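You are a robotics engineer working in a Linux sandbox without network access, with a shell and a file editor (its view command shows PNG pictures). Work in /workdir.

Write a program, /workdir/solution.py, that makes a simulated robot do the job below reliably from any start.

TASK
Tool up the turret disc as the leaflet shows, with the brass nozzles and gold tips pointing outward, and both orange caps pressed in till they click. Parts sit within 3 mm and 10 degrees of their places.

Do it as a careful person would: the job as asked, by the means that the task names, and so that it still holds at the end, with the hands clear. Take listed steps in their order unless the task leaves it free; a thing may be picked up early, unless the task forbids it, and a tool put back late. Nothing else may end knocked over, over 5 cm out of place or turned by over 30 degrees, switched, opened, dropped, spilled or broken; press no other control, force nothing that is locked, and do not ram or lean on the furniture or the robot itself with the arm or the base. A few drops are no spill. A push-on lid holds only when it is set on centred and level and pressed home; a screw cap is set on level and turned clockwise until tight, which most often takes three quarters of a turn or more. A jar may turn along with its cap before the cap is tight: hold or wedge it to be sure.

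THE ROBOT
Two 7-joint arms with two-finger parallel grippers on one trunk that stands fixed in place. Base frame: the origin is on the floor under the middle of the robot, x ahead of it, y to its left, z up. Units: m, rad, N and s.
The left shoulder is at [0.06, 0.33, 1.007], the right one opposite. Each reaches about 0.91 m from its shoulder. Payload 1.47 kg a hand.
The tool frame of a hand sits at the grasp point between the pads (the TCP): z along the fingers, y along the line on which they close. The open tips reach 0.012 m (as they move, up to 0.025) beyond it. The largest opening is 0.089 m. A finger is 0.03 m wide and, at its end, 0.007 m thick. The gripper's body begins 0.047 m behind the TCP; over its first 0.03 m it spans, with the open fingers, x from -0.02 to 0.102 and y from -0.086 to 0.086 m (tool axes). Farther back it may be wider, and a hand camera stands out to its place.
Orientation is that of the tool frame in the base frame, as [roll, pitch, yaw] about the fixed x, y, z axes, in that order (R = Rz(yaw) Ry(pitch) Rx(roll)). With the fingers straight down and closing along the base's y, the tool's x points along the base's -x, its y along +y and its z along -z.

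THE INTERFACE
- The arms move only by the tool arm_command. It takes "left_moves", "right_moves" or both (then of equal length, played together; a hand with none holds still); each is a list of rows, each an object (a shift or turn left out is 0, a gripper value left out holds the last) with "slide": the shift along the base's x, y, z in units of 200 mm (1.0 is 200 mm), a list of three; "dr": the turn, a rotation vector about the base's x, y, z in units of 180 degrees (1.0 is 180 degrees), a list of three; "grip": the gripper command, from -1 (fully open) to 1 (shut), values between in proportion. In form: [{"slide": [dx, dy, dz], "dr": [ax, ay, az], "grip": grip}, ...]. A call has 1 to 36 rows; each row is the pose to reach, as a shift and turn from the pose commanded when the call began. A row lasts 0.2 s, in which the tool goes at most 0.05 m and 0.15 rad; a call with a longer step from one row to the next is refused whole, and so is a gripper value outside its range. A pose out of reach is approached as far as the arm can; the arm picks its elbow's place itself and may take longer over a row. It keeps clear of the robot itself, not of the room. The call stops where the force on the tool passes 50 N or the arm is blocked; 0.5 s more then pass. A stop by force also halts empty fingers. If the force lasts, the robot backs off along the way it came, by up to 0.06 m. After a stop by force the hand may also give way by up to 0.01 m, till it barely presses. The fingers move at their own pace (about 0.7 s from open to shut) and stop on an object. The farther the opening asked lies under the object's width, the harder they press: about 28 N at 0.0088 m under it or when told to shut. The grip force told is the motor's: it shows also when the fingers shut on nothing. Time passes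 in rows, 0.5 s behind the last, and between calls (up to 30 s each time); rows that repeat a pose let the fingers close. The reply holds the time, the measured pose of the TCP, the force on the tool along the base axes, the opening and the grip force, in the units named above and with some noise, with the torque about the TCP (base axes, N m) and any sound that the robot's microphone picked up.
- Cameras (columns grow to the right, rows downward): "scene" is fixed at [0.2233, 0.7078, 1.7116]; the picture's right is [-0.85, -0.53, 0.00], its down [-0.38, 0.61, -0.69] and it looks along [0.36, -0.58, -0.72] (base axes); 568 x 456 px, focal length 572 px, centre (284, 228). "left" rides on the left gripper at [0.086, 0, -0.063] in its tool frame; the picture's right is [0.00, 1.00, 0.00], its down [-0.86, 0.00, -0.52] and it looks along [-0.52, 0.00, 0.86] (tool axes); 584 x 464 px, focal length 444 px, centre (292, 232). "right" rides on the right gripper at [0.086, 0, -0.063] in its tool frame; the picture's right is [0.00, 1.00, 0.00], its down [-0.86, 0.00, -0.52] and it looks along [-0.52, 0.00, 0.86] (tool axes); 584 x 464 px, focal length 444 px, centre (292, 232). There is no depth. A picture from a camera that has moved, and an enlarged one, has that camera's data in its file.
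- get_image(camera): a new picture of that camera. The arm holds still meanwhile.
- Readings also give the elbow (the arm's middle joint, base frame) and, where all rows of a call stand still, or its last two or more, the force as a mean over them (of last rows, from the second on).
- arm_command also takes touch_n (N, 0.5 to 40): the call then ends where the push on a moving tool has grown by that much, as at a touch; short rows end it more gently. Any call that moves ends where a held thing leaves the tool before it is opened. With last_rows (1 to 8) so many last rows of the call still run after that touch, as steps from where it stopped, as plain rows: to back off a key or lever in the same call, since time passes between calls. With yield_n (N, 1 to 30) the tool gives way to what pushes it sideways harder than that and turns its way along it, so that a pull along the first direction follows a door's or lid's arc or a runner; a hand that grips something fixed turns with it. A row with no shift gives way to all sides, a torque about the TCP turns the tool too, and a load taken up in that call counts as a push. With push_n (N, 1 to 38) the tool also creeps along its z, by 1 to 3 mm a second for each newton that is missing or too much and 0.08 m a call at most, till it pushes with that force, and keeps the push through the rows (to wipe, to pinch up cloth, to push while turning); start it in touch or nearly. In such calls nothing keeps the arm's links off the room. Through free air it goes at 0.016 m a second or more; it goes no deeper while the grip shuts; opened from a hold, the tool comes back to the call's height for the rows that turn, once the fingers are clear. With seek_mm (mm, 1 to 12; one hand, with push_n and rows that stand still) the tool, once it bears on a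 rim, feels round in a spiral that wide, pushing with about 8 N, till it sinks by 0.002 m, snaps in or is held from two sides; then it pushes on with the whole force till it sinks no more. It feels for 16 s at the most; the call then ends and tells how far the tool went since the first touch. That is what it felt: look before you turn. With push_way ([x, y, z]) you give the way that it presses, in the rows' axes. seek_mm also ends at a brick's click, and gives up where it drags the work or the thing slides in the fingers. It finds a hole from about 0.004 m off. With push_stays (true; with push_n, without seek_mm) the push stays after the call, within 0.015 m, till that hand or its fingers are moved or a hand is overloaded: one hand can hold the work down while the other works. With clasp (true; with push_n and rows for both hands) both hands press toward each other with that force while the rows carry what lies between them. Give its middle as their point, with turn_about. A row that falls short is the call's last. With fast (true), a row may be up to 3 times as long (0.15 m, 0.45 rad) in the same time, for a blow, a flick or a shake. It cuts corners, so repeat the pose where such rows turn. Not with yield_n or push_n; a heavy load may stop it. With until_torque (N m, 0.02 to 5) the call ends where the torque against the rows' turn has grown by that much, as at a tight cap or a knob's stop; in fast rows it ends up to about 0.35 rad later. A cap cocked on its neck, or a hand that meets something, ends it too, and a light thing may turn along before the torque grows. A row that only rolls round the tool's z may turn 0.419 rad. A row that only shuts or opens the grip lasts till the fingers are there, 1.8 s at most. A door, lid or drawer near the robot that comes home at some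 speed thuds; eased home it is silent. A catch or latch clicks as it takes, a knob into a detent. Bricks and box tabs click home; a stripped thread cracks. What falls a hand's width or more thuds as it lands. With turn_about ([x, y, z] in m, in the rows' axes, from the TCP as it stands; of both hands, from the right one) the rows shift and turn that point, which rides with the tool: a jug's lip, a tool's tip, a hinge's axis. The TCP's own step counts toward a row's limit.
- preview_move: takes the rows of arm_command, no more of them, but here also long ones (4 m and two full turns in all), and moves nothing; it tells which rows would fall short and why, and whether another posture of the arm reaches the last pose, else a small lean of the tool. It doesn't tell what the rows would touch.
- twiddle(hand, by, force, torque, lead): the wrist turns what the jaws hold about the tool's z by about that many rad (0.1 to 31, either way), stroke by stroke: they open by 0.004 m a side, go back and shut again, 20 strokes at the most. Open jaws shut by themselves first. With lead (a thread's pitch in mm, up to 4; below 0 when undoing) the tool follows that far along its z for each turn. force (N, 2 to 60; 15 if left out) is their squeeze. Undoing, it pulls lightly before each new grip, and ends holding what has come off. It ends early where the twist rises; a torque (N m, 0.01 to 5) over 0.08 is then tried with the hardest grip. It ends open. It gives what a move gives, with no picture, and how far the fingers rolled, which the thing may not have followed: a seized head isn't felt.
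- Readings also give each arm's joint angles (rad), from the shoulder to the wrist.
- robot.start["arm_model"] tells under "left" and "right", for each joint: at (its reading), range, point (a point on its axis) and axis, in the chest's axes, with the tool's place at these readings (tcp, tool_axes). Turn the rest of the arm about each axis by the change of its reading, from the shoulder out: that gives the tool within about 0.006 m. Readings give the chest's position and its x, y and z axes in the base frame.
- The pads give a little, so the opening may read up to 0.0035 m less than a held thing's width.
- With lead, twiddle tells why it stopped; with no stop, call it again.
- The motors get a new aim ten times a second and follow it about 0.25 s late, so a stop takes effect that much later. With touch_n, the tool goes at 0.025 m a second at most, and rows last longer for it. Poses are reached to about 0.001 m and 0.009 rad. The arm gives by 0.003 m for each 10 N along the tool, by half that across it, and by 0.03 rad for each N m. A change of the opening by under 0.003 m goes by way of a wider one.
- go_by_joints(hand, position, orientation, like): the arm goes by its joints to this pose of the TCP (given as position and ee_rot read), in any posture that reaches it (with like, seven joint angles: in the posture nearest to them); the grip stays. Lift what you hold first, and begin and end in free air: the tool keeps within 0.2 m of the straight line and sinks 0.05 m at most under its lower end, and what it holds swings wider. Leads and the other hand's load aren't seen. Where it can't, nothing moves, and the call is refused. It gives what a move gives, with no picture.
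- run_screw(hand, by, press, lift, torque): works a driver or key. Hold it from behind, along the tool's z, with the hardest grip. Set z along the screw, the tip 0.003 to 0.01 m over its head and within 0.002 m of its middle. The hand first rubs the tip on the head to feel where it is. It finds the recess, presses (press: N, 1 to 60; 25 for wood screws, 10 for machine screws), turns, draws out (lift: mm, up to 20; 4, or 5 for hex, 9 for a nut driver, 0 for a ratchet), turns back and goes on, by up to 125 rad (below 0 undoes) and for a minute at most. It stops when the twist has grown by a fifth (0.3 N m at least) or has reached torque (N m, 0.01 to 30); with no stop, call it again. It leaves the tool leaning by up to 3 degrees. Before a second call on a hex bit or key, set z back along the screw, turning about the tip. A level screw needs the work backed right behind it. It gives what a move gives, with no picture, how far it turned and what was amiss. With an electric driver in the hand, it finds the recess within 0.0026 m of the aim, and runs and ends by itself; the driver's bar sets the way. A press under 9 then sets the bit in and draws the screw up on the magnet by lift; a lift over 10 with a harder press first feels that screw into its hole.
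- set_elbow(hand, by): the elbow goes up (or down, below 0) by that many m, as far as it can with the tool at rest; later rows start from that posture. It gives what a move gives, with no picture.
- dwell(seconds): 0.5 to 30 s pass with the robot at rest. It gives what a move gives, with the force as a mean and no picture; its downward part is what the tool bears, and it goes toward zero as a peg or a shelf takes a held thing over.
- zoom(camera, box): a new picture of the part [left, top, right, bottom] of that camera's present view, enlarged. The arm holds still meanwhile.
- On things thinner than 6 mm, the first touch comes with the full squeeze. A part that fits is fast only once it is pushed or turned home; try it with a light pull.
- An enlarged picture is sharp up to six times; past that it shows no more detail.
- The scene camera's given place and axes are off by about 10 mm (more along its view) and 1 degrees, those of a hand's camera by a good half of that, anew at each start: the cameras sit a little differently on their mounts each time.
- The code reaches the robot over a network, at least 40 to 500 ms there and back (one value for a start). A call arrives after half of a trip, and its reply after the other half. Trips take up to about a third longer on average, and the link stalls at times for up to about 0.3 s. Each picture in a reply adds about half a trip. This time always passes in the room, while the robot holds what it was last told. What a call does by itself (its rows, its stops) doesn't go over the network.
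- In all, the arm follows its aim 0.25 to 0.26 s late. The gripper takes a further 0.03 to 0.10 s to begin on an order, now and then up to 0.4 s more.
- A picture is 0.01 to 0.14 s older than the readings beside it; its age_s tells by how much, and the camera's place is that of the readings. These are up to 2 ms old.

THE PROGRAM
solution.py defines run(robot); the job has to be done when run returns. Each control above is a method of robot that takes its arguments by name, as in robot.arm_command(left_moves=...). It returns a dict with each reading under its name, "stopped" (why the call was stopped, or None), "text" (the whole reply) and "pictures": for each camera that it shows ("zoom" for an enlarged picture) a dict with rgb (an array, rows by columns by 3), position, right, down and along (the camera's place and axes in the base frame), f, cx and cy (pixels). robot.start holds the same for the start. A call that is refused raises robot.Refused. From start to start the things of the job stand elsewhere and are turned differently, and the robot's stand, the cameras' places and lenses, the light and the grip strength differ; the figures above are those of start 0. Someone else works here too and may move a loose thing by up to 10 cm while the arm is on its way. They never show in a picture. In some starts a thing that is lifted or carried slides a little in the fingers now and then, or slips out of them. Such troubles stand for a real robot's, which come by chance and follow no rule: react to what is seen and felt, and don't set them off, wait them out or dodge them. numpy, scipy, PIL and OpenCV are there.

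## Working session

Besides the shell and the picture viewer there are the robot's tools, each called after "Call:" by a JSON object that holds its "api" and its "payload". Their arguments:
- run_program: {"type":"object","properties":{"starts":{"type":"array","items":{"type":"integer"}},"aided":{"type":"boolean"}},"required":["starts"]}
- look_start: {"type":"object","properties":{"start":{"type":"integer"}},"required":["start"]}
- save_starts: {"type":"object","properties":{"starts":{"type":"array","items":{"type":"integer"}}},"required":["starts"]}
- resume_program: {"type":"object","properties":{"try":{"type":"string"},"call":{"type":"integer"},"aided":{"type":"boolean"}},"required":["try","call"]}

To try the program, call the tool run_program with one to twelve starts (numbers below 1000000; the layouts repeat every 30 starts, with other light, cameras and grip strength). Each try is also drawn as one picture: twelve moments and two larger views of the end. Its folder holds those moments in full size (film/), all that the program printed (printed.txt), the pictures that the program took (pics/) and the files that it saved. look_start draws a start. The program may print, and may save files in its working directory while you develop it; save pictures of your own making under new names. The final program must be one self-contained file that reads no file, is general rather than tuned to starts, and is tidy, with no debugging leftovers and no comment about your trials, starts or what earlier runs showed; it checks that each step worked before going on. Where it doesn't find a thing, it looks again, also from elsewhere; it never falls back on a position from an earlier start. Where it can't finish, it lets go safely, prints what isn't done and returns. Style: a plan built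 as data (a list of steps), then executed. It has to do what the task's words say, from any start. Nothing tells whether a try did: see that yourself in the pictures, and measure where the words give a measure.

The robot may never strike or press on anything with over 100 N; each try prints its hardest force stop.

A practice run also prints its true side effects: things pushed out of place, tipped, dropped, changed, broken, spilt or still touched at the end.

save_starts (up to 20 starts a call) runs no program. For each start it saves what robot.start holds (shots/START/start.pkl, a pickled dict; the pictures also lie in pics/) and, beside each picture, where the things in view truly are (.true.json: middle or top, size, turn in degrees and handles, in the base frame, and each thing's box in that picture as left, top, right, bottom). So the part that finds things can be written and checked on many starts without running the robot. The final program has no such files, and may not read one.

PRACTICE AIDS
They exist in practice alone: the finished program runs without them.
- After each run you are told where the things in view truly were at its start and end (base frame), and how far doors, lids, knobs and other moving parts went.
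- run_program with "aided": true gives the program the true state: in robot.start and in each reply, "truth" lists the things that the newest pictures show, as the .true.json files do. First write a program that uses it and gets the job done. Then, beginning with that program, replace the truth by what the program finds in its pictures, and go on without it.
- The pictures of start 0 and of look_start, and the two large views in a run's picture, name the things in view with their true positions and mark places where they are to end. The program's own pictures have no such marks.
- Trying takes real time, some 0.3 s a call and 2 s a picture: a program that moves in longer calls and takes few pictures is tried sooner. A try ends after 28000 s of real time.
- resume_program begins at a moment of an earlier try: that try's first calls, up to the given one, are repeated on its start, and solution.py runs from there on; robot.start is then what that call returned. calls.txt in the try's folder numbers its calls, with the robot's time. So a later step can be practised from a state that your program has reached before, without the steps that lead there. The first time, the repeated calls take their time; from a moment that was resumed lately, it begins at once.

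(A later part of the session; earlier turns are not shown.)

Call:
{"api": "run_program", "payload": {"starts": [92,93,94,95,96,97], "aided": true}}

```text
start 92: the program ran to its end; ended at 1403 s after 355 calls; force stops 0; side effects: none; picture: runs/030_start92/film.png
truly, at the start (base frame, m): round holder middle [0.598, 0.4, 0.781], turned 180.0 degrees; square holder middle [0.598, 0.318, 0.781], turned -90.0 degrees; round holder middle [0.598, 0.24, 0.781], turned 90.0 degrees; square holder middle [0.681, 0.4, 0.781], turned 180.0 degrees; round holder middle [0.683, 0.32, 0.781], turned 0.0 degrees; square holder middle [0.681, 0.24, 0.781], turned 180.0 degrees; red sleeve middle [0.585, -0.32, 0.768], turned -90.0 degrees; spot drill middle [0.755, -0.245, 0.785], turned -90.0 degrees; yellow sleeve middle [0.585, -0.395, 0.768], turned -90.0 degrees; twist drill middle [0.755, -0.32, 0.8], turned -90.0 degrees; green sleeve middle [0.585, -0.245, 0.768], turned -90.0 degrees; reamer middle [0.755, -0.395, 0.793], turned -90.0 degrees; roughing tool middle [0.663, -0.395, 0.79], turned 180.0 degrees; finishing tool middle [0.663, -0.245, 0.79], turned 180.0 degrees; chamfering tool middle [0.663, -0.32, 0.79], turned 180.0 degrees; blanking cap middle [0.8, 0.355, 0.762], turned 180.0 degrees
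truly, at the end (base frame, m): round holder middle [0.57, 0.0, 0.797], turned -177.0 degrees; square holder middle [0.752, 0.0, 0.797], turned 2.0 degrees; round holder middle [0.723, 0.064, 0.797], turned 45.0 degrees; square holder middle [0.595, 0.065, 0.797], turned 136.0 degrees; round holder middle [0.677, 0.587, 0.762], turned -2.0 degrees; square holder middle [0.595, -0.065, 0.797], turned -135.0 degrees; red sleeve middle [0.585, -0.32, 0.768], turned -90.0 degrees; spot drill middle [0.755, -0.245, 0.785], turned -90.0 degrees; yellow sleeve middle [0.585, -0.395, 0.768], turned -90.0 degrees; twist drill middle [0.755, -0.32, 0.8], turned -90.0 degrees; green sleeve middle [0.585, -0.245, 0.768], turned -90.0 degrees; reamer middle [0.755, -0.395, 0.793], turned -90.0 degrees; roughing tool middle [0.663, -0.395, 0.79], turned 180.0 degrees; finishing tool middle [0.663, -0.245, 0.79], turned 180.0 degrees; chamfering tool middle [0.663, -0.32, 0.79], turned 180.0 degrees; blanking cap middle [0.8, 0.355, 0.762], turned 180.0 degrees
round holder at station 1: the left arm did not get there (stopped: the held thing left the tool (forced))
square holder at station 5: the left arm did not get there (stopped: the held thing left the tool (forced))
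round holder at station 6: the left arm did not get there (stopped: the held thing left the tool (forced))
GIVEUP round holder at station 6 the round holder was not found
square holder at station 8: the left arm did not get there (stopped: the held thing left the tool (forced))
mounted 5 checked 5

start 93: the program ran to its end; ended at 2461 s after 655 calls; force stops 0; side effects: none; picture: runs/030_start93/film.png
truly, at the start (base frame, m): round holder middle [0.598, 0.4, 0.781], turned 180.0 degrees; square holder middle [0.598, 0.318, 0.781], turned -90.0 degrees; round holder middle [0.598, 0.24, 0.781], turned 90.0 degrees; square holder middle [0.681, 0.4, 0.781], turned 180.0 degrees; round holder middle [0.683, 0.32, 0.781], turned 0.0 degrees; square holder middle [0.681, 0.24, 0.781], turned 180.0 degrees; red sleeve middle [0.585, -0.32, 0.768], turned -90.0 degrees; spot drill middle [0.755, -0.245, 0.785], turned -90.0 degrees; yellow sleeve middle [0.585, -0.395, 0.768], turned -90.0 degrees; twist drill middle [0.755, -0.32, 0.8], turned -90.0 degrees; green sleeve middle [0.585, -0.245, 0.768], turned -90.0 degrees; reamer middle [0.755, -0.395, 0.793], turned -90.0 degrees; roughing tool middle [0.663, -0.395, 0.79], turned 180.0 degrees; finishing tool middle [0.663, -0.245, 0.79], turned 180.0 degrees; chamfering tool middle [0.663, -0.32, 0.79], turned 180.0 degrees; blanking cap middle [0.8, 0.355, 0.762], turned 180.0 degrees
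truly, at the end (base frame, m): round holder middle [0.57, 0.0, 0.797], turned -176.0 degrees; square holder middle [0.752, 0.0, 0.797], turned 0.0 degrees; round holder middle [0.724, 0.064, 0.797], turned 46.0 degrees; square holder middle [0.595, -0.065, 0.797], turned -134.0 degrees; round holder middle [0.724, -0.064, 0.797], turned -46.0 degrees; square holder middle [0.595, 0.065, 0.797], turned 135.0 degrees; red sleeve middle [0.585, -0.32, 0.768], turned -90.0 degrees; spot drill middle [0.755, -0.245, 0.785], turned -90.0 degrees; yellow sleeve middle [0.585, -0.395, 0.768], turned -90.0 degrees; twist drill middle [0.755, -0.32, 0.8], turned -90.0 degrees; green sleeve middle [0.585, -0.245, 0.768], turned -90.0 degrees; reamer middle [0.755, -0.395, 0.793], turned -90.0 degrees; roughing tool middle [0.663, -0.395, 0.79], turned 180.0 degrees; finishing tool middle [0.663, -0.245, 0.79], turned 180.0 degrees; chamfering tool middle [0.663, -0.32, 0.79], turned 180.0 degrees; blanking cap middle [0.8, 0.355, 0.762], turned 180.0 degrees
round holder at station 1: the left arm did not get there (stopped: the held thing left the tool (forced))
square holder at station 2: the left arm did not get there (stopped: the held thing left the tool (forced))
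round holder at station 4: the left arm did not get there (stopped: the held thing left the tool (forced))
square holder at station 5: the left arm did not get there (stopped: the held thing left the tool (forced))
square holder at station 5: the left arm did not get there (stopped in row 7 (left hand): the held thing left the tool; the commanded pose is now the measured one)
round holder at station 6: the left arm did not get there (stopped: the held thing left the tool (forced))
square holder at station 8: the left arm did not get there (stopped: the held thing left the tool (forced))
mounted 6 checked 6

start 94: the program ran to its end; ended at 1112 s after 319 calls; force stops 0; side effects: tu holder on the floor; picture: runs/030_start94/film.png
truly, at the start (base frame, m): round holder middle [0.598, 0.4, 0.781], turned 180.0 degrees; square holder middle [0.598, 0.318, 0.781], turned -90.0 degrees; round holder middle [0.598, 0.24, 0.781], turned 90.0 degrees; square holder middle [0.681, 0.4, 0.781], turned 180.0 degrees; round holder middle [0.683, 0.32, 0.781], turned 0.0 degrees; square holder middle [0.681, 0.24, 0.781], turned 180.0 degrees; red sleeve middle [0.585, -0.32, 0.768], turned -90.0 degrees; spot drill middle [0.755, -0.245, 0.785], turned -90.0 degrees; yellow sleeve middle [0.585, -0.395, 0.768], turned -90.0 degrees; twist drill middle [0.755, -0.32, 0.8], turned -90.0 degrees; green sleeve middle [0.585, -0.245, 0.768], turned -90.0 degrees; reamer middle [0.755, -0.395, 0.793], turned -90.0 degrees; roughing tool middle [0.663, -0.395, 0.79], turned 180.0 degrees; finishing tool middle [0.663, -0.245, 0.79], turned 180.0 degrees; chamfering tool middle [0.663, -0.32, 0.79], turned 180.0 degrees; blanking cap middle [0.8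, 0.355, 0.762], turned 180.0 degrees
truly, at the end (base frame, m): round holder middle [0.521, -0.518, 0.022], turned -142.0 degrees; square holder middle [0.752, 0.0, 0.797], turned 0.0 degrees; round holder middle [0.723, 0.063, 0.797], turned 45.0 degrees; square holder middle [0.595, 0.065, 0.797], turned 134.0 degrees; round holder middle [0.724, -0.064, 0.797], turned -45.0 degrees; square holder middle [0.595, -0.066, 0.797], turned -135.0 degrees; red sleeve middle [0.585, -0.32, 0.768], turned -90.0 degrees; spot drill middle [0.755, -0.245, 0.785], turned -90.0 degrees; yellow sleeve middle [0.585, -0.395, 0.768], turned -90.0 degrees; twist drill middle [0.755, -0.32, 0.8], turned -90.0 degrees; green sleeve middle [0.585, -0.245, 0.768], turned -90.0 degrees; reamer middle [0.755, -0.395, 0.793], turned -90.0 degrees; roughing tool middle [0.663, -0.395, 0.79], turned 180.0 degrees; finishing tool middle [0.663, -0.245, 0.79], turned 180.0 degrees; chamfering tool middle [0.663, -0.32, 0.79], turned 180.0 degrees; blanking cap middle [0.8, 0.355, 0.762], turned 180.0 degrees
round holder at station 1: the left arm did not get there (stopped: the held thing left the tool (forced))
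GIVEUP round holder at station 1 the round holder was not found
square holder at station 2: the left arm did not get there (stopped: the held thing left the tool (forced))
round holder at station 6: the left arm did not get there (stopped: the held thing left the tool (forced))
square holder at station 8: the left arm did not get there (stopped: the held thing left the tool (forced))
mounted 5 checked 5

start 95: the program ran to its end; ended at 1238 s after 373 calls; force stops 0; side effects: none; picture: runs/030_start95/film.png
truly, at the start (base frame, m): round holder middle [0.598, 0.4, 0.781], turned 180.0 degrees; square holder middle [0.598, 0.318, 0.781], turned -90.0 degrees; round holder middle [0.598, 0.24, 0.781], turned 90.0 degrees; square holder middle [0.681, 0.4, 0.781], turned 180.0 degrees; round holder middle [0.683, 0.32, 0.781], turned 0.0 degrees; square holder middle [0.681, 0.24, 0.781], turned 180.0 degrees; spot drill middle [0.755, -0.245, 0.785], turned -90.0 degrees; twist drill middle [0.755, -0.32, 0.8], turned -90.0 degrees; reamer middle [0.755, -0.395, 0.793], turned -90.0 degrees; roughing tool middle [0.663, -0.395, 0.79], turned 180.0 degrees; finishing tool middle [0.663, -0.245, 0.79], turned 180.0 degrees; chamfering tool middle [0.663, -0.32, 0.79], turned 180.0 degrees; blanking cap middle [0.8, 0.355, 0.762], turned 180.0 degrees; blanking cap middle [0.8, 0.285, 0.762], turned 180.0 degrees
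truly, at the end (base frame, m): round holder middle [0.57, -0.001, 0.797], turned 176.0 degrees; square holder middle [0.752, 0.0, 0.797], turned 0.0 degrees; round holder middle [0.724, 0.063, 0.797], turned 45.0 degrees; square holder middle [0.595, 0.065, 0.797], turned 135.0 degrees; round holder middle [0.723, -0.064, 0.797], turned -45.0 degrees; square holder middle [0.595, -0.065, 0.797], turned -135.0 degrees; red sleeve middle [0.585, -0.32, 0.768], turned -90.0 degrees; spot drill middle [0.755, -0.245, 0.785], turned -90.0 degrees; yellow sleeve middle [0.585, -0.395, 0.768], turned -90.0 degrees; twist drill middle [0.755, -0.32, 0.8], turned -90.0 degrees; green sleeve middle [0.585, -0.245, 0.768], turned -90.0 degrees; roughing tool middle [0.663, -0.395, 0.79], turned 180.0 degrees; finishing tool middle [0.663, -0.245, 0.79], turned 180.0 degrees; chamfering tool middle [0.663, -0.32, 0.79], turned 180.0 degrees; blanking cap middle [0.8, 0.355, 0.762], turned 180.0 degrees; blanking cap middle [0.8, 0.285, 0.762], turned 180.0 degrees
round holder at station 1: the left arm did not get there (stopped: the held thing left the tool (forced))
round holder at station 1: the fingers did not close on it
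round holder at station 1: it did not go in
square holder at station 2: the left arm did not get there (stopped: the held thing left the tool (forced))
round holder at station 4: the left arm did not get there (stopped: the held thing left the tool (forced))
square holder at station 5: the left arm did not get there (stopped: the held thing left the tool (forced))
round holder at station 6: the left arm did not get there (stopped: the held thing left the tool (forced))
square holder at station 8: the left arm did not get there (stopped: the held thing left the tool (forced))
mounted 6 checked 6

start 96: the program ran to its end; ended at 1830 s after 495 calls; force stops 0; side effects: none; picture: runs/030_start96/film.png
truly, at the start (base frame, m): round holder middle [0.598, 0.4, 0.781], turned 180.0 degrees; square holder middle [0.598, 0.318, 0.781], turned -90.0 degrees; round holder middle [0.598, 0.24, 0.781], turned 90.0 degrees; square holder middle [0.681, 0.4, 0.781], turned 180.0 degrees; round holder middle [0.683, 0.32, 0.781], turned 0.0 degrees; square holder middle [0.681, 0.24, 0.781], turned 180.0 degrees; red sleeve middle [0.585, -0.32, 0.768], turned -90.0 degrees; spot drill middle [0.755, -0.245, 0.785], turned -90.0 degrees; yellow sleeve middle [0.585, -0.395, 0.768], turned -90.0 degrees; twist drill middle [0.755, -0.32, 0.8], turned -90.0 degrees; green sleeve middle [0.585, -0.245, 0.768], turned -90.0 degrees; reamer middle [0.755, -0.395, 0.793], turned -90.0 degrees; roughing tool middle [0.663, -0.395, 0.79], turned 180.0 degrees; finishing tool middle [0.663, -0.245, 0.79], turned 180.0 degrees; chamfering tool middle [0.663, -0.32, 0.79], turned 180.0 degrees; blanking cap middle [0.8, 0.355, 0.762], turned 180.0 degrees
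truly, at the end (base frame, m): round holder middle [0.57, 0.0, 0.797], turned 179.0 degrees; square holder middle [0.752, 0.0, 0.797], turned 1.0 degrees; round holder middle [0.723, 0.064, 0.797], turned 46.0 degrees; square holder middle [0.595, 0.065, 0.797], turned 136.0 degrees; round holder middle [0.724, -0.064, 0.797], turned -47.0 degrees; square holder middle [0.595, -0.066, 0.797], turned -134.0 degrees; red sleeve middle [0.585, -0.32, 0.768], turned -90.0 degrees; spot drill middle [0.755, -0.245, 0.785], turned -90.0 degrees; yellow sleeve middle [0.585, -0.395, 0.768], turned -90.0 degrees; twist drill middle [0.755, -0.32, 0.8], turned -90.0 degrees; green sleeve middle [0.585, -0.245, 0.768], turned -90.0 degrees; reamer middle [0.755, -0.395, 0.793], turned -90.0 degrees; roughing tool middle [0.663, -0.395, 0.79], turned 180.0 degrees; finishing tool middle [0.663, -0.245, 0.79], turned 180.0 degrees; chamfering tool middle [0.663, -0.32, 0.79], turned 180.0 degrees; blanking cap middle [0.8, 0.355, 0.762], turned 180.0 degrees
round holder at station 1: the left arm did not get there (stopped: the held thing left the tool (forced))
square holder at station 2: the left arm did not get there (stopped: the held thing left the tool (forced))
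square holder at station 5: the left arm did not get there (stopped: the held thing left the tool (forced))
round holder at station 6: the left arm did not get there (stopped: the held thing left the tool (forced))
square holder at station 8: the left arm did not get there (stopped in row 6 (left hand): the held thing left the tool; the commanded pose is now the measured one)
square holder at station 8: the left arm did not get there (stopped: the held thing left the tool (forced))
mounted 6 checked 6

start 97: the program ran to its end; ended at 1221 s after 323 calls; force stops 0; side effects: none; picture: runs/030_start97/film.png
truly, at the start (base frame, m): round holder middle [0.597, 0.4, 0.781], turned -180.0 degrees; square holder middle [0.597, 0.318, 0.781], turned -90.0 degrees; round holder middle [0.598, 0.24, 0.781], turned 90.0 degrees; square holder middle [0.68, 0.4, 0.781], turned -180.0 degrees; round holder middle [0.682, 0.32, 0.781], turned 0.0 degrees; square holder middle [0.68, 0.24, 0.781], turned -180.0 degrees; red sleeve middle [0.585, -0.32, 0.768], turned -90.0 degrees; spot drill middle [0.755, -0.245, 0.785], turned -90.0 degrees; yellow sleeve middle [0.585, -0.395, 0.768], turned -90.0 degrees; twist drill middle [0.755, -0.32, 0.8], turned -90.0 degrees; green sleeve middle [0.585, -0.245, 0.768], turned -90.0 degrees; reamer middle [0.755, -0.395, 0.793], turned -90.0 degrees; roughing tool middle [0.663, -0.395, 0.79], turned -180.0 degrees; finishing tool middle [0.663, -0.245, 0.79], turned -180.0 degrees; chamfering tool middle [0.663, -0.32, 0.79], turned -180.0 degrees; blanking cap middle [0.8, 0.355, 0.762], turned 180.0 degrees
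truly, at the end (base frame, m): round holder middle [0.57, 0.0, 0.797], turned -179.0 degrees; square holder middle [0.595, -0.065, 0.797], turned -136.0 degrees; round holder middle [0.724, -0.064, 0.797], turned -46.0 degrees; square holder middle [0.595, 0.065, 0.797], turned 135.0 degrees; red sleeve middle [0.585, -0.32, 0.768], turned -90.0 degrees; spot drill middle [0.755, -0.245, 0.785], turned -90.0 degrees; yellow sleeve middle [0.585, -0.395, 0.768], turned -90.0 degrees; twist drill middle [0.755, -0.32, 0.8], turned -90.0 degrees; green sleeve middle [0.585, -0.245, 0.768], turned -90.0 degrees; reamer middle [0.755, -0.395, 0.793], turned -90.0 degrees; roughing tool middle [0.663, -0.395, 0.79], turned -180.0 degrees; finishing tool middle [0.663, -0.245, 0.79], turned -180.0 degrees; chamfering tool middle [0.663, -0.32, 0.79], turned -180.0 degrees; blanking cap middle [0.8, 0.355, 0.762], turned 180.0 degrees; blanking cap middle [0.8, 0.285, 0.762], turned 180.0 degrees
round holder at station 1: the left arm did not get there (stopped: the held thing left the tool (forced))
round holder at station 4: the left arm did not get there (stopped: the held thing left the tool (forced))
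round holder at station 6: the left arm did not get there (stopped: the held thing left the tool (forced))
square holder at station 8: the left arm did not get there (stopped: the held thing left the tool (forced))
mounted 6 checked 6
```

```bash
cd /workdir; grep -v -E "^  #|^loose|^slab" runs/030_start92/log.txt | awk '/STEP round holder at station 6/{f=1} /STEP square holder at station 8/{f=0} f' | cut -c1-170; echo; grep -v -E "^  #|^loose|^slab" runs/030_start95/log.txt | awk '/STEP round holder at station 1/{f=1} /STEP square holder at station 2/{f=0} f' | cut -c1-170; echo; grep -c "^errand" runs/030*/log.txt; grep -h "^seated" runs/030_start97/log.txt | tail -6 | cut -c1-140
```

```text
STEP round holder at station 6 761
errand ===== round holder at station 6 left [0.6826 0.3192 0.7473] tilt 0 head -20 lean 20 glean 20 spare 22 gcost 0.2 w 43.6
hover d [-0.4  0.4  0.1] rot [0. 0. 0.] s 0.86 TRUE [0.8 0.4 0.6] 0.0 0 (-0 0)
FORCED round holder at station 6
EXC Retry the left arm did not get there (stopped: the held thing left the tool (forced))
stray [693.5 171.2 779.3] round holder p [0.6152 0.0623 0.9022] yaw 146.8 tilt 165.8 s 0.14 TRUE [-37.2 -63.7 -73.2] -177.0 0 (147 166)
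stray [619.5 200.  779.3] round holder p [0.5979 0.0691 0.9044] yaw 143.5 tilt 177.9 s 0.16 TRUE [-27.1 -68.3 -74.4] -177.0 0 (143 178)
stray [809.5 200.  779.3] round holder p [ 0.7498 -0.002   0.8634] yaw 173.4 tilt 164.8 s 0.25 TRUE [-27.9  57.5 -34.6] 45.0 0 (173 165)
stray [619.5  -0.  779.3] round holder p [ 0.67   -0.2594  0.7874] yaw 148.9 tilt 113.2 s 0.22 TRUE [-100.1  229.1   22.6] -177.0 0 (149 113)
stray [809.5  -0.  779.3] round holder p [ 0.7716 -0.2399  0.8156] yaw -15.2 tilt 120.4 s 0.23 TRUE [-48.8 275.4  -1.9] 45.0 0 (-15 120)
EXC GiveUp the round holder was not found

STEP round holder at station 1 0
errand ===== round holder at station 1 left [0.5964 0.3991 0.7478] tilt 0 head 0 lean 15 glean 15 spare 22 gcost 0.0 w 43.6
hover d [ 0.2  0.2 -0.1] rot [0. 0. 0.] s 0.75 TRUE [1.4 0.7 0.2] 180.0 0 (-180 0)
FORCED round holder at station 1
EXC Retry the left arm did not get there (stopped: the held thing left the tool (forced))
stray [619.    5.9 779.8] round holder p [0.5681 0.0308 0.7962] yaw -179.9 tilt 0.8 s 0.75 TRUE [ 1.4  0.3 -0.2] 180.0 0 (-180 1)
stray close round holder p [0.5692 0.0312 0.7962] yaw 179.2 tilt 0.5 s 0.83 TRUE [ 0.8  0.  -0.2] 180.0 0 (179 0)
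errand ===== round holder at station 1 left [0.5692 0.0312 0.7962] tilt 0 head -21 lean 15 glean 15 spare 22 gcost 0.0 w 43.6
hover d [-0.  -0.1 -0. ] rot [0. 0. 0.] s 0.79 TRUE [ 0.8  0.2 -0.2] 180.0 0 (179 0)
short 0.0 0.0002
EXC Retry the fingers did not close on it
stray [619.   30.9 779.8] round holder p [ 0.6161 -0.0555  0.796 ] yaw -179.4 tilt 0.3 s 0.80 TRUE [ 0.8  0.4 -0. ] -179.0 0 (-179 0)
stray close round holder p [ 0.6163 -0.0538  0.7983] yaw 179.8 tilt 1.6 s 0.73 TRUE [ 0.3 -0.4 -2.2] -179.0 0 (180 2)
errand ===== round holder at station 1 left [ 0.6163 -0.0538  0.7983] tilt 2 head -20 lean 14 glean 15 spare 22 gcost 0.0 w 43.6
hover d [ 0.1 -0.5 -0.1] rot [0. 0. 0.] s 0.73 TRUE [ 0.2  0.1 -2.2] -179.0 0 (180 2)
held d [ 1.4 -1.2 -1. ] rot [-14.5 -42.9 -35.3] s 0.48 TRUE [ 0.5 -0.9 -0.8] -176.0 52 (145 51)
down [ 0.5  0.3 30.5]
seek [ 8.7  6.4 26.5]
EXC Retry it did not go in
held d [-10.9   4.5   3.8] rot [24.6 54.7 27.1] s 0.48 TRUE [ 0.2 -0.7 -0.6] 173.0 56 (175 57)
down [ 1.5 -0.1  1.4]
seated d [-0.3  0.1  0. ] rot [ 0.   0.  -2.7] s 0.94 TRUE [ 1.4 -0.4  0.2] 176.0 0 (177 0)

runs/030_start92/log.txt:11
runs/030_start93/log.txt:24
runs/030_start94/log.txt:11
runs/030_start95/log.txt:14
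runs/030_start96/log.txt:17
runs/030_start97/log.txt:10
seated d [-0.6  0.1 -0. ] rot [0.  0.  0.3] s 0.86 TRUE [ 0.1  0.3 -0. ] -179.0 0 (-180 0)
seated d [-0.2  0.5 -0.9] rot [ 0.   0.  -0.2] s 0.79 TRUE [-0.4 -0.1  0.9] 135.0 0 (135 0)
seated d [ 0.4 -0.1 -0.2] rot [0.  0.  0.5] s 0.86 TRUE [-0.7  0.4  0.2] 45.0 0 (45 0)
seated d [ 0.1  0.5 -0.2] rot [0.  0.  0.5] s 0.86 TRUE [-0.6  0.5  0.1] 0.0 0 (0 0)
seated d [ 0.4 -0.2  0. ] rot [ 0.   0.  -1.7] s 0.83 TRUE [-0.3  0.7 -0.1] -46.0 0 (-47 0)
seated d [-0.4  0.  -0.2] rot [ 0.   0.  -0.7] s 0.83 TRUE [0.2 0.5 0.2] -136.0 0 (-136 0)
```

```bash
cd /workdir; ls; ls runs | tail -5; wc -l src/*.py; cat dev/final.py; cat dev/build.sh
```

```text
dev
mont.py
pics
runs
shots
solution.py
src
start0
030_start93
030_start94
030_start95
030_start96
030_start97
  352 src/a_head.py
  481 src/b_vision.py
  151 src/c_arm.py
  258 src/d_plan.py
  432 src/e_job.py
   15 src/f_run.py
 1689 total
import glob,re
s=''.join(open(f).read() for f in sorted(glob.glob('/workdir/src/[a-z]_*.py')))
s=re.sub(r'(?m)^ *note\(.*\n','',s)
open('/workdir/solution.py','w').write(s); compile(s,'s','exec'); print(len(s.split('\n')),'lines')
#!/bin/bash
cd /workdir; cat src/[a-z]_*.py dev/harness.py dev/$1.py > solution.py; echo "$2" >> solution.py; python -m pyflakes solution.py 2>/dev/null | head; python -c "import ast;ast.parse(open('solution.py').read())"
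```

```bash
cd /workdir; python dev/final.py; cat src/a_head.py
```

```text
1678 lines
"""Tool up the turret disc as the leaflet and the station list show.

The disc and the parts are found in the hand cameras' pictures by matching solid models to
the pictures' edges. Each step of the plan fetches one part, seats it by touch and checks it.
Lengths are in metres; a part's frame has its origin at its foot and x toward its nozzle or tip.
"""
from contextlib import suppress
from dataclasses import dataclass, replace
from functools import cache, cached_property
from itertools import product

import cv2
import numpy as np
from scipy import ndimage
from scipy.optimize import least_squares
from scipy.spatial.transform import Rotation

# ------------------------------------------------------------------ the job

STATION_LIST = {
    1: ("round holder", "red sleeve", "spot drill"),
    2: ("square holder", "roughing tool"),
    3: ("cap",),
    4: ("round holder", "yellow sleeve", "twist drill"),
    5: ("square holder", "finishing tool"),
    6: ("round holder", "green sleeve", "reamer"),
    7: ("cap",),
    8: ("square holder", "chamfering tool"),
}
LEAFLET_STAGES = ("holder", "cap", "sleeve", "drill", "turning tool")

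# ------------------------------------------------------------------ geometry

MM = 0.001
UP = np.array([0.0, 0.0, 1.0])


def unit(v):
    return v / np.maximum(np.linalg.norm(v, axis=-1, keepdims=True), 1e-12)


def turn(rotvec):
    return Rotation.from_rotvec(rotvec).as_matrix()


def rotvec(matrix):
    return Rotation.from_matrix(matrix).as_rotvec()


def wrap(angle):
    return (angle + np.pi) % (2 * np.pi) - np.pi


class Pose:
    """A place and a set of axes."""

    def __init__(self, p=(0, 0, 0), R=np.eye(3)):
        self.p, self.R = np.array(p, float), R

    def __matmul__(self, other):
        return Pose(self.p + self.R @ other.p, self.R @ other.R)

    def __add__(self, shift):
        return Pose(self.p + shift, self.R)

    def inverse(self):
        return Pose(-self.R.T @ self.p, self.R.T)

    def outward(self, points):
        return np.asarray(points) @ self.R.T + self.p

    def inward(self, points):
        return (np.asarray(points) - self.p) @ self.R

    def nudged(self, six):
        """Shifted and turned along its own axes."""
        return self @ Pose(six[:3], turn(six[3:]))

    @property
    def yaw(self):
        return np.arctan2(self.R[1, 0], self.R[0, 0])

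    @property
    def tilt(self):
        return np.arccos(np.clip(self.R[2, 2], -1, 1))


def upright(p, yaw=0.0):
    return Pose(p, turn(UP * yaw))


def spaced(a, b, step):
    count = max(1, round(np.linalg.norm(b - a) / step))
    return a + np.outer((np.arange(count) + 0.5) / count, b - a)


class Prism:
    """A convex outline (mm, anticlockwise) drawn out from low to high along the third of its axes."""

    def __init__(self, outline, low, high, colour=None, axes=np.eye(3), step=2.0, drawn=True, sharp=True):
        corners = np.column_stack([outline, np.zeros(len(outline))]) * MM
        ends = np.roll(corners, -1, axis=0)
        low, high, step = low * MM, high * MM, step * MM
        self.colour, self.flat, self.drawn = colour, low == high, drawn
        along = unit(ends - corners)
        sides = np.cross(along, UP)
        edges, faces = [], []
        middle = corners.mean(axis=0)
        for a, b, way, side, before in zip(corners, ends, along, sides, np.roll(sides, 1, axis=0)):
            rim = spaced(a, b, step)
            edges += [(p + UP * high, way, UP, UP if self.flat else side, True) for p in rim]
            faces += [(middle + 0.8 * (p - middle) + UP * high, UP) for p in rim[::2]]
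            if not self.flat:
                edges += [(p + UP * low, way, -UP, side, True) for p in rim]
                edges += [(p, UP, before, side, before @ side < 0.9) for p in spaced(a + UP * low, a + UP * high, step)]
                faces += [(middle + 0.8 * (p - middle) + UP * low, -UP) for p in rim[::2]]
                faces += [(p + UP * z, side) for p in rim[::2] for z in spaced(np.array([low]), np.array([high]), 3 * step)]
        self.points, self.ways, self.first, self.second = (np.array([e[i] for e in edges]) @ axes for i in range(4))
        self.sharp = np.array([e[4] and sharp for e in edges])
        self.spots, self.spot_normals = (np.array([f[i] for f in faces]) @ axes for i in range(2))
        skin = np.vstack([self.points, self.spots])
        self.skin = skin[np.unique(np.round(skin / (4 * MM)), axis=0, return_index=True)[1]]
        self.normals = np.vstack([sides, UP, -UP]) @ axes
        self.offsets = np.r_[np.sum(sides * corners, axis=1), high, -low]
        self.volume = np.cross(corners, ends)[:, 2].sum() / 2 * (high - low)
        self.centre = (middle + UP * (low + high) / 2) @ axes

    def distance(self, points):
        """How far the points lie outside (a lower bound)."""
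        return np.max(points @ self.normals.T - self.offsets, axis=-1)

    def hides(self, points, eye):
        """Whether the prism lies between each point and the eye."""
        outside = points @ self.normals.T - self.offsets + 0.3 * MM
        rate = (eye - points) @ self.normals.T
        crossing = -outside / np.where(np.abs(rate) < 1e-9, 1e-9, rate)
        enters = np.max(np.where(rate <= -1e-9, crossing, 0), axis=1)
        leaves = np.min(np.where(rate > -1e-9, crossing, 1), axis=1)
        return enters < leaves


class Shape:
    """Prisms joined into one body; flat ones are the rims of holes and markings."""

    def __init__(self, *prisms):
        self.prisms = prisms
        self.solids = [p for p in prisms if not p.flat]
        for name in ("points", "ways", "first", "second", "sharp"):
            setattr(self, name, np.concatenate([getattr(p, name) for p in prisms if p.drawn]))
        self.skin = np.vstack([p.skin for p in self.solids])
        self.middle = (self.skin.min(axis=0) + self.skin.max(axis=0)) / 2
        self.radius = np.linalg.norm(self.skin - self.middle, axis=1).max()
        self.volume = sum(p.volume for p in self.solids)
        self.centre = sum(p.centre * p.volume for p in self.solids) / self.volume

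    def distance(self, points):
        return np.min([s.distance(points) for s in self.solids], axis=0)

    def hides(self, points, eye):
        return np.any([s.hides(points, eye) for s in self.solids], axis=0)

    def outline(self, eye):
        """The edge points that face the eye, with their directions."""
        first, second = (np.sum(n * (eye - self.points), axis=1) > 0 for n in (self.first, self.second))
        shown = (first ^ second) | (self.sharp & first & second)
        return self.points[shown], self.ways[shown]


def circle(radius, x=0.0, y=0.0, corners=32):
    angles = (np.arange(corners) + 0.5) * 2 * np.pi / corners
    radius = radius * 2 / (1 + np.cos(np.pi / corners))
    return np.column_stack([x + radius * np.cos(angles), y + radius * np.sin(angles)])


def box(x0, x1, y0, y1):
    return np.array([[x0, y0], [x1, y0], [x1, y1], [x0, y1]], float)


SIDE_ON = np.array([[1.0, 0, 0], [0, 0, 1], [0, -1, 0]])    # outline in x and z, drawn out along y
FACE_ON = np.array([[0.0, 1, 0], [0, 0, 1], [1, 0, 0]])     # outline in y and z, drawn out along x

# ------------------------------------------------------------------ the things


ALL_ROUND = tuple(np.radians(np.arange(0, 360, 10)))
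ALONG, ACROSS = (0.0, np.pi), (np.pi / 2, -np.pi / 2)


@dataclass(frozen=True, eq=False)
class Kind:
    """A kind of thing. Headings are those of the hand against the thing's x; pinches and zones are in mm."""
    name: str
    shape: Shape
    stage: str = None           # of the leaflet
    colour: str = None          # by which it is spotted
    keyed: bool = True          # whether its turn about its axis matters
    pinches: tuple = ()         # for seating it: the fingers' lowest corner over the foot and behind the axis, headings
    zones: tuple = ()           # where else the pads can take it: from, to, headings
    racked: tuple = (0, 0)      # in its rack: foot over the table, length hidden
    seated: tuple = (0, 0)      # at its station: foot over the disc, length hidden
    twisted: bool = False       # whether its top is told from its foot by spiral flutes

    @cached_property
    def mark(self):
        """The middle and the size of the patch by which it is spotted."""
        points = np.vstack([prism.points for prism in self.shape.prisms if prism.colour == self.colour])
        return (points.min(axis=0) + points.max(axis=0)) / 2, np.ptp(points, axis=0).max()


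def holder(name, body, hole, nozzle, pinches, sides):
    shape = Shape(Prism(circle(9.5), 0, 32), Prism(body, 32, 66), Prism(hole, 66, 66),
                  Prism(circle(3.1, nozzle, corners=16), 66, 73, "yellow"))
    zones = ((0, 31, ALL_ROUND), *((33, 66, headings) for headings in sides))
    return Kind(name, shape, "holder", "yellow", True, pinches, zones, (0.008, 0.032), (-0.032, 0.032))


def cap():
    shape = Shape(Prism(circle(8), 0, 12, "orange"), Prism(circle(15.7), 12, 15.5, "orange"),
                  Prism(circle(10.8), 15, 28, "orange"))
    zones = ((0, 11, ALL_ROUND), (12, 16, ALL_ROUND), (16, 28, ALL_ROUND))
    return Kind("cap", shape, "cap", "orange", False, ((17.2, 8, ALL_ROUND),), zones, (0.008, 0.012), (-0.012, 0.012))


def sleeve(colour, bore):
    shape = Shape(Prism(circle(10.8), 0, 22), Prism(circle(14), 22, 36, colour), Prism(circle(bore), 36, 36))
    pinches, zones = ((23.8, 8, ALL_ROUND),), ((0, 21, ALL_ROUND), (22, 36, ALL_ROUND))
    return Kind(f"{colour} sleeve", shape, "sleeve", colour, False, pinches, zones, (0.010, 0.022), (0.012, 0.022))


def drill(name, colour, radius, length, point, low, twisted=False):
    shape = Shape(Prism(circle(radius - 0.2), 0, 46), Prism(circle(radius), 46, 54, colour),
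                  Prism(circle(radius - 0.2), 54, length - point, sharp=point < 2),
                  Prism(circle(2), length - point, length, drawn=False))
    zones = ((0, length - 8, ALL_ROUND),)
    return Kind(name, shape, "drill", colour, False, ((low, 8, ALL_ROUND),), zones, (0.008, 0.024), (0.008, 0.040), twisted)


def turning_tool(name, colour, insert):
    head = [[-8, 63], [8, 63], [17, 74.5], [13.5, 81], [-2, 81], [-8, 75]]
    shape = Shape(Prism(box(-8, 8, -8, 8), 0, 64, colour), Prism(np.array(head), -8, 8, colour, SIDE_ON),
                  Prism(np.array(insert), -8.5, 8.5, "yellow", SIDE_ON))
    pinches, zones = ((54, 1, (np.pi,)), (42, 22, (0.0,))), ((0, 75, ALONG), (0, 60, ACROSS))
    return Kind(name, shape, "turning tool", "yellow", True, pinches, zones, (0.008, 0.024), (0.008, 0.026))


KINDS = {kind.name: kind for kind in (
    holder("round holder", circle(21.8, corners=48), circle(12), 18, ((40, 10, ALL_ROUND),), (ALL_ROUND,)),
    holder("square holder", box(-20, 24, -20, 20), box(-9, 9, -9, 9), 19.5,
           ((40, 8, (0.0,)), (40, 12, (np.pi,)), (40, 10, ACROSS)), (ALONG, ACROSS)),
    cap(), sleeve("red", 7.3), sleeve("yellow", 8.3), sleeve("green", 9.3),
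    drill("spot drill", "red", 6, 75, 6, 45), drill("twist drill", "yellow", 7, 105, 4, 56, twisted=True),
    drill("reamer", "green", 8, 90, 1, 50),
    turning_tool("roughing tool", "dark", [[8, 71], [20, 72.5], [21, 84.5], [9, 83]]),
    turning_tool("finishing tool", "silver", [[2, 66], [14.5, 72], [21, 84.5], [9, 78.5]]),
    turning_tool("chamfering tool", "blue", [[9, 72.5], [21, 72.5], [21, 84.5], [9, 84.5]]),
)}


def slab(name, length, width, height, step=8):
    outline = box(-length / 2, length / 2, -width / 2, width / 2)
    return Kind(name, Shape(Prism(outline, min(height, 0), max(height, 0), step=step)))


TABLE = slab("table", 2000, 3000, -50, step=1000)
BASE_PLATE = slab("base plate", 270, 270, 12)
RACKS = {slab("holder tray", 170, 240, 40): ("holder",), slab("cap tray", 50, 140, 20): ("cap",),
         slab("tool block", 255, 225, 32): ("sleeve", "drill", "turning tool")}

DISC_HEIGHT = 0.056             # its top over the table
BORE_CIRCLE = 0.090
OCTAGON = circle(122.5 * (1 + 1 / np.cos(np.pi / 8)) / 2, corners=8)


def station_angle(station):
    """Stations run clockwise from the arrow."""
    return -(station - 1) * np.pi / 4


def bore_rim(station):
    rim = circle(11.6, BORE_CIRCLE / MM, corners=24)
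    rim = rim[rim[:, 0] > BORE_CIRCLE / MM - 9.8]
    return Prism(rim @ turn(UP * station_angle(station))[:2, :2].T, 0, 0, step=4)


DISC = Kind("disc", Shape(
    Prism(OCTAGON, -44, 0, step=10, drawn=False), Prism(OCTAGON, 0, 0, step=5),
    Prism(circle(34, corners=48), 2.4, 2.4, step=4),
    Prism(np.array([[10.5, -13.5], [31, 0], [10.5, 13.5]]), 2.8, 2.8, "yellow"),
    *map(bore_rim, STATION_LIST)), colour="yellow")


@dataclass(eq=False)
class Thing:
    """A thing where it was seen; `floor` is the height of the rim of the hole that it is known to stand in."""
    kind: Kind
    pose: Pose
    floor: float = -np.inf
    score: float = 0.0

    @property
    def middle(self):
        return self.pose.outward(self.kind.shape.middle)

    @property
    def in_hole(self):
        return self.floor > self.pose.p[2]

    @property
    def skin(self):
        return self.pose.outward(self.kind.shape.skin)

    def distance(self, points):
        return self.kind.shape.distance(self.pose.inward(points))


def gaps(shape, pose, things, horizon=0.03):
    """The room between a placed shape and each solid of the things near it."""
    skin = pose.outward(shape.skin)
    found = [horizon]
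    for thing in things:
        near = skin[np.linalg.norm(skin - thing.middle, axis=1) < thing.kind.shape.radius + horizon]
        for solid in thing.kind.shape.solids if len(near) else ():
            found.append(min(solid.distance(thing.pose.inward(near)).min(),
                             shape.distance(pose.inward(thing.pose.outward(solid.skin))).min(), horizon))
    return np.array(found)


def hand_axes(heading, lean):
    """The tool's axes with the fingers down, the camera toward `heading` and the fingers leaning that way."""
    return turn(UP * heading) @ turn([0, -lean, 0]) @ np.diag([1.0, -1.0, -1.0])


WIDEST = 0.089
PINCH = UP * 0.015              # about where the pads bear on a part, in the tool frame


def finger_length(gap):
    """How far the fingertips reach beyond the TCP."""
    return 0.025 - 0.013 * (gap / WIDEST) ** 3


@cache
def hand_shape(gap):
    """Two pads, the links behind them, the body, its side box and the camera, in the tool frame."""
    half, tip = gap / MM / 2, finger_length(gap) / MM
    pad = np.array([[half, tip - 45], [half + 15, tip - 45], [half + 13, tip - 8], [half + 7, tip], [half, tip]])
    link = np.array([[half, -50], [min(half + 52, 86), -50], [half + 16, tip - 45], [half, tip - 45]])
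    fingers = [Prism(outline[::side] * [side, 1], -15, 15, axes=FACE_ON, step=4) for outline in (pad, link) for side in (1, -1)]
    body = np.array([[-40, -260], [40, -260], [38, -145], [30, -47], [-20, -47], [-38, -145]])
    camera = np.array([[34, -123], [84, -98], [104, -83], [88, -61], [67, -72], [30, -108]])
    return Shape(*fingers, Prism(body, -52, 52, axes=SIDE_ON, step=10), Prism(box(-54, -25, -18, 18), -116, -76, step=8),
                 Prism(camera, -25, 25, axes=SIDE_ON, step=8))
```

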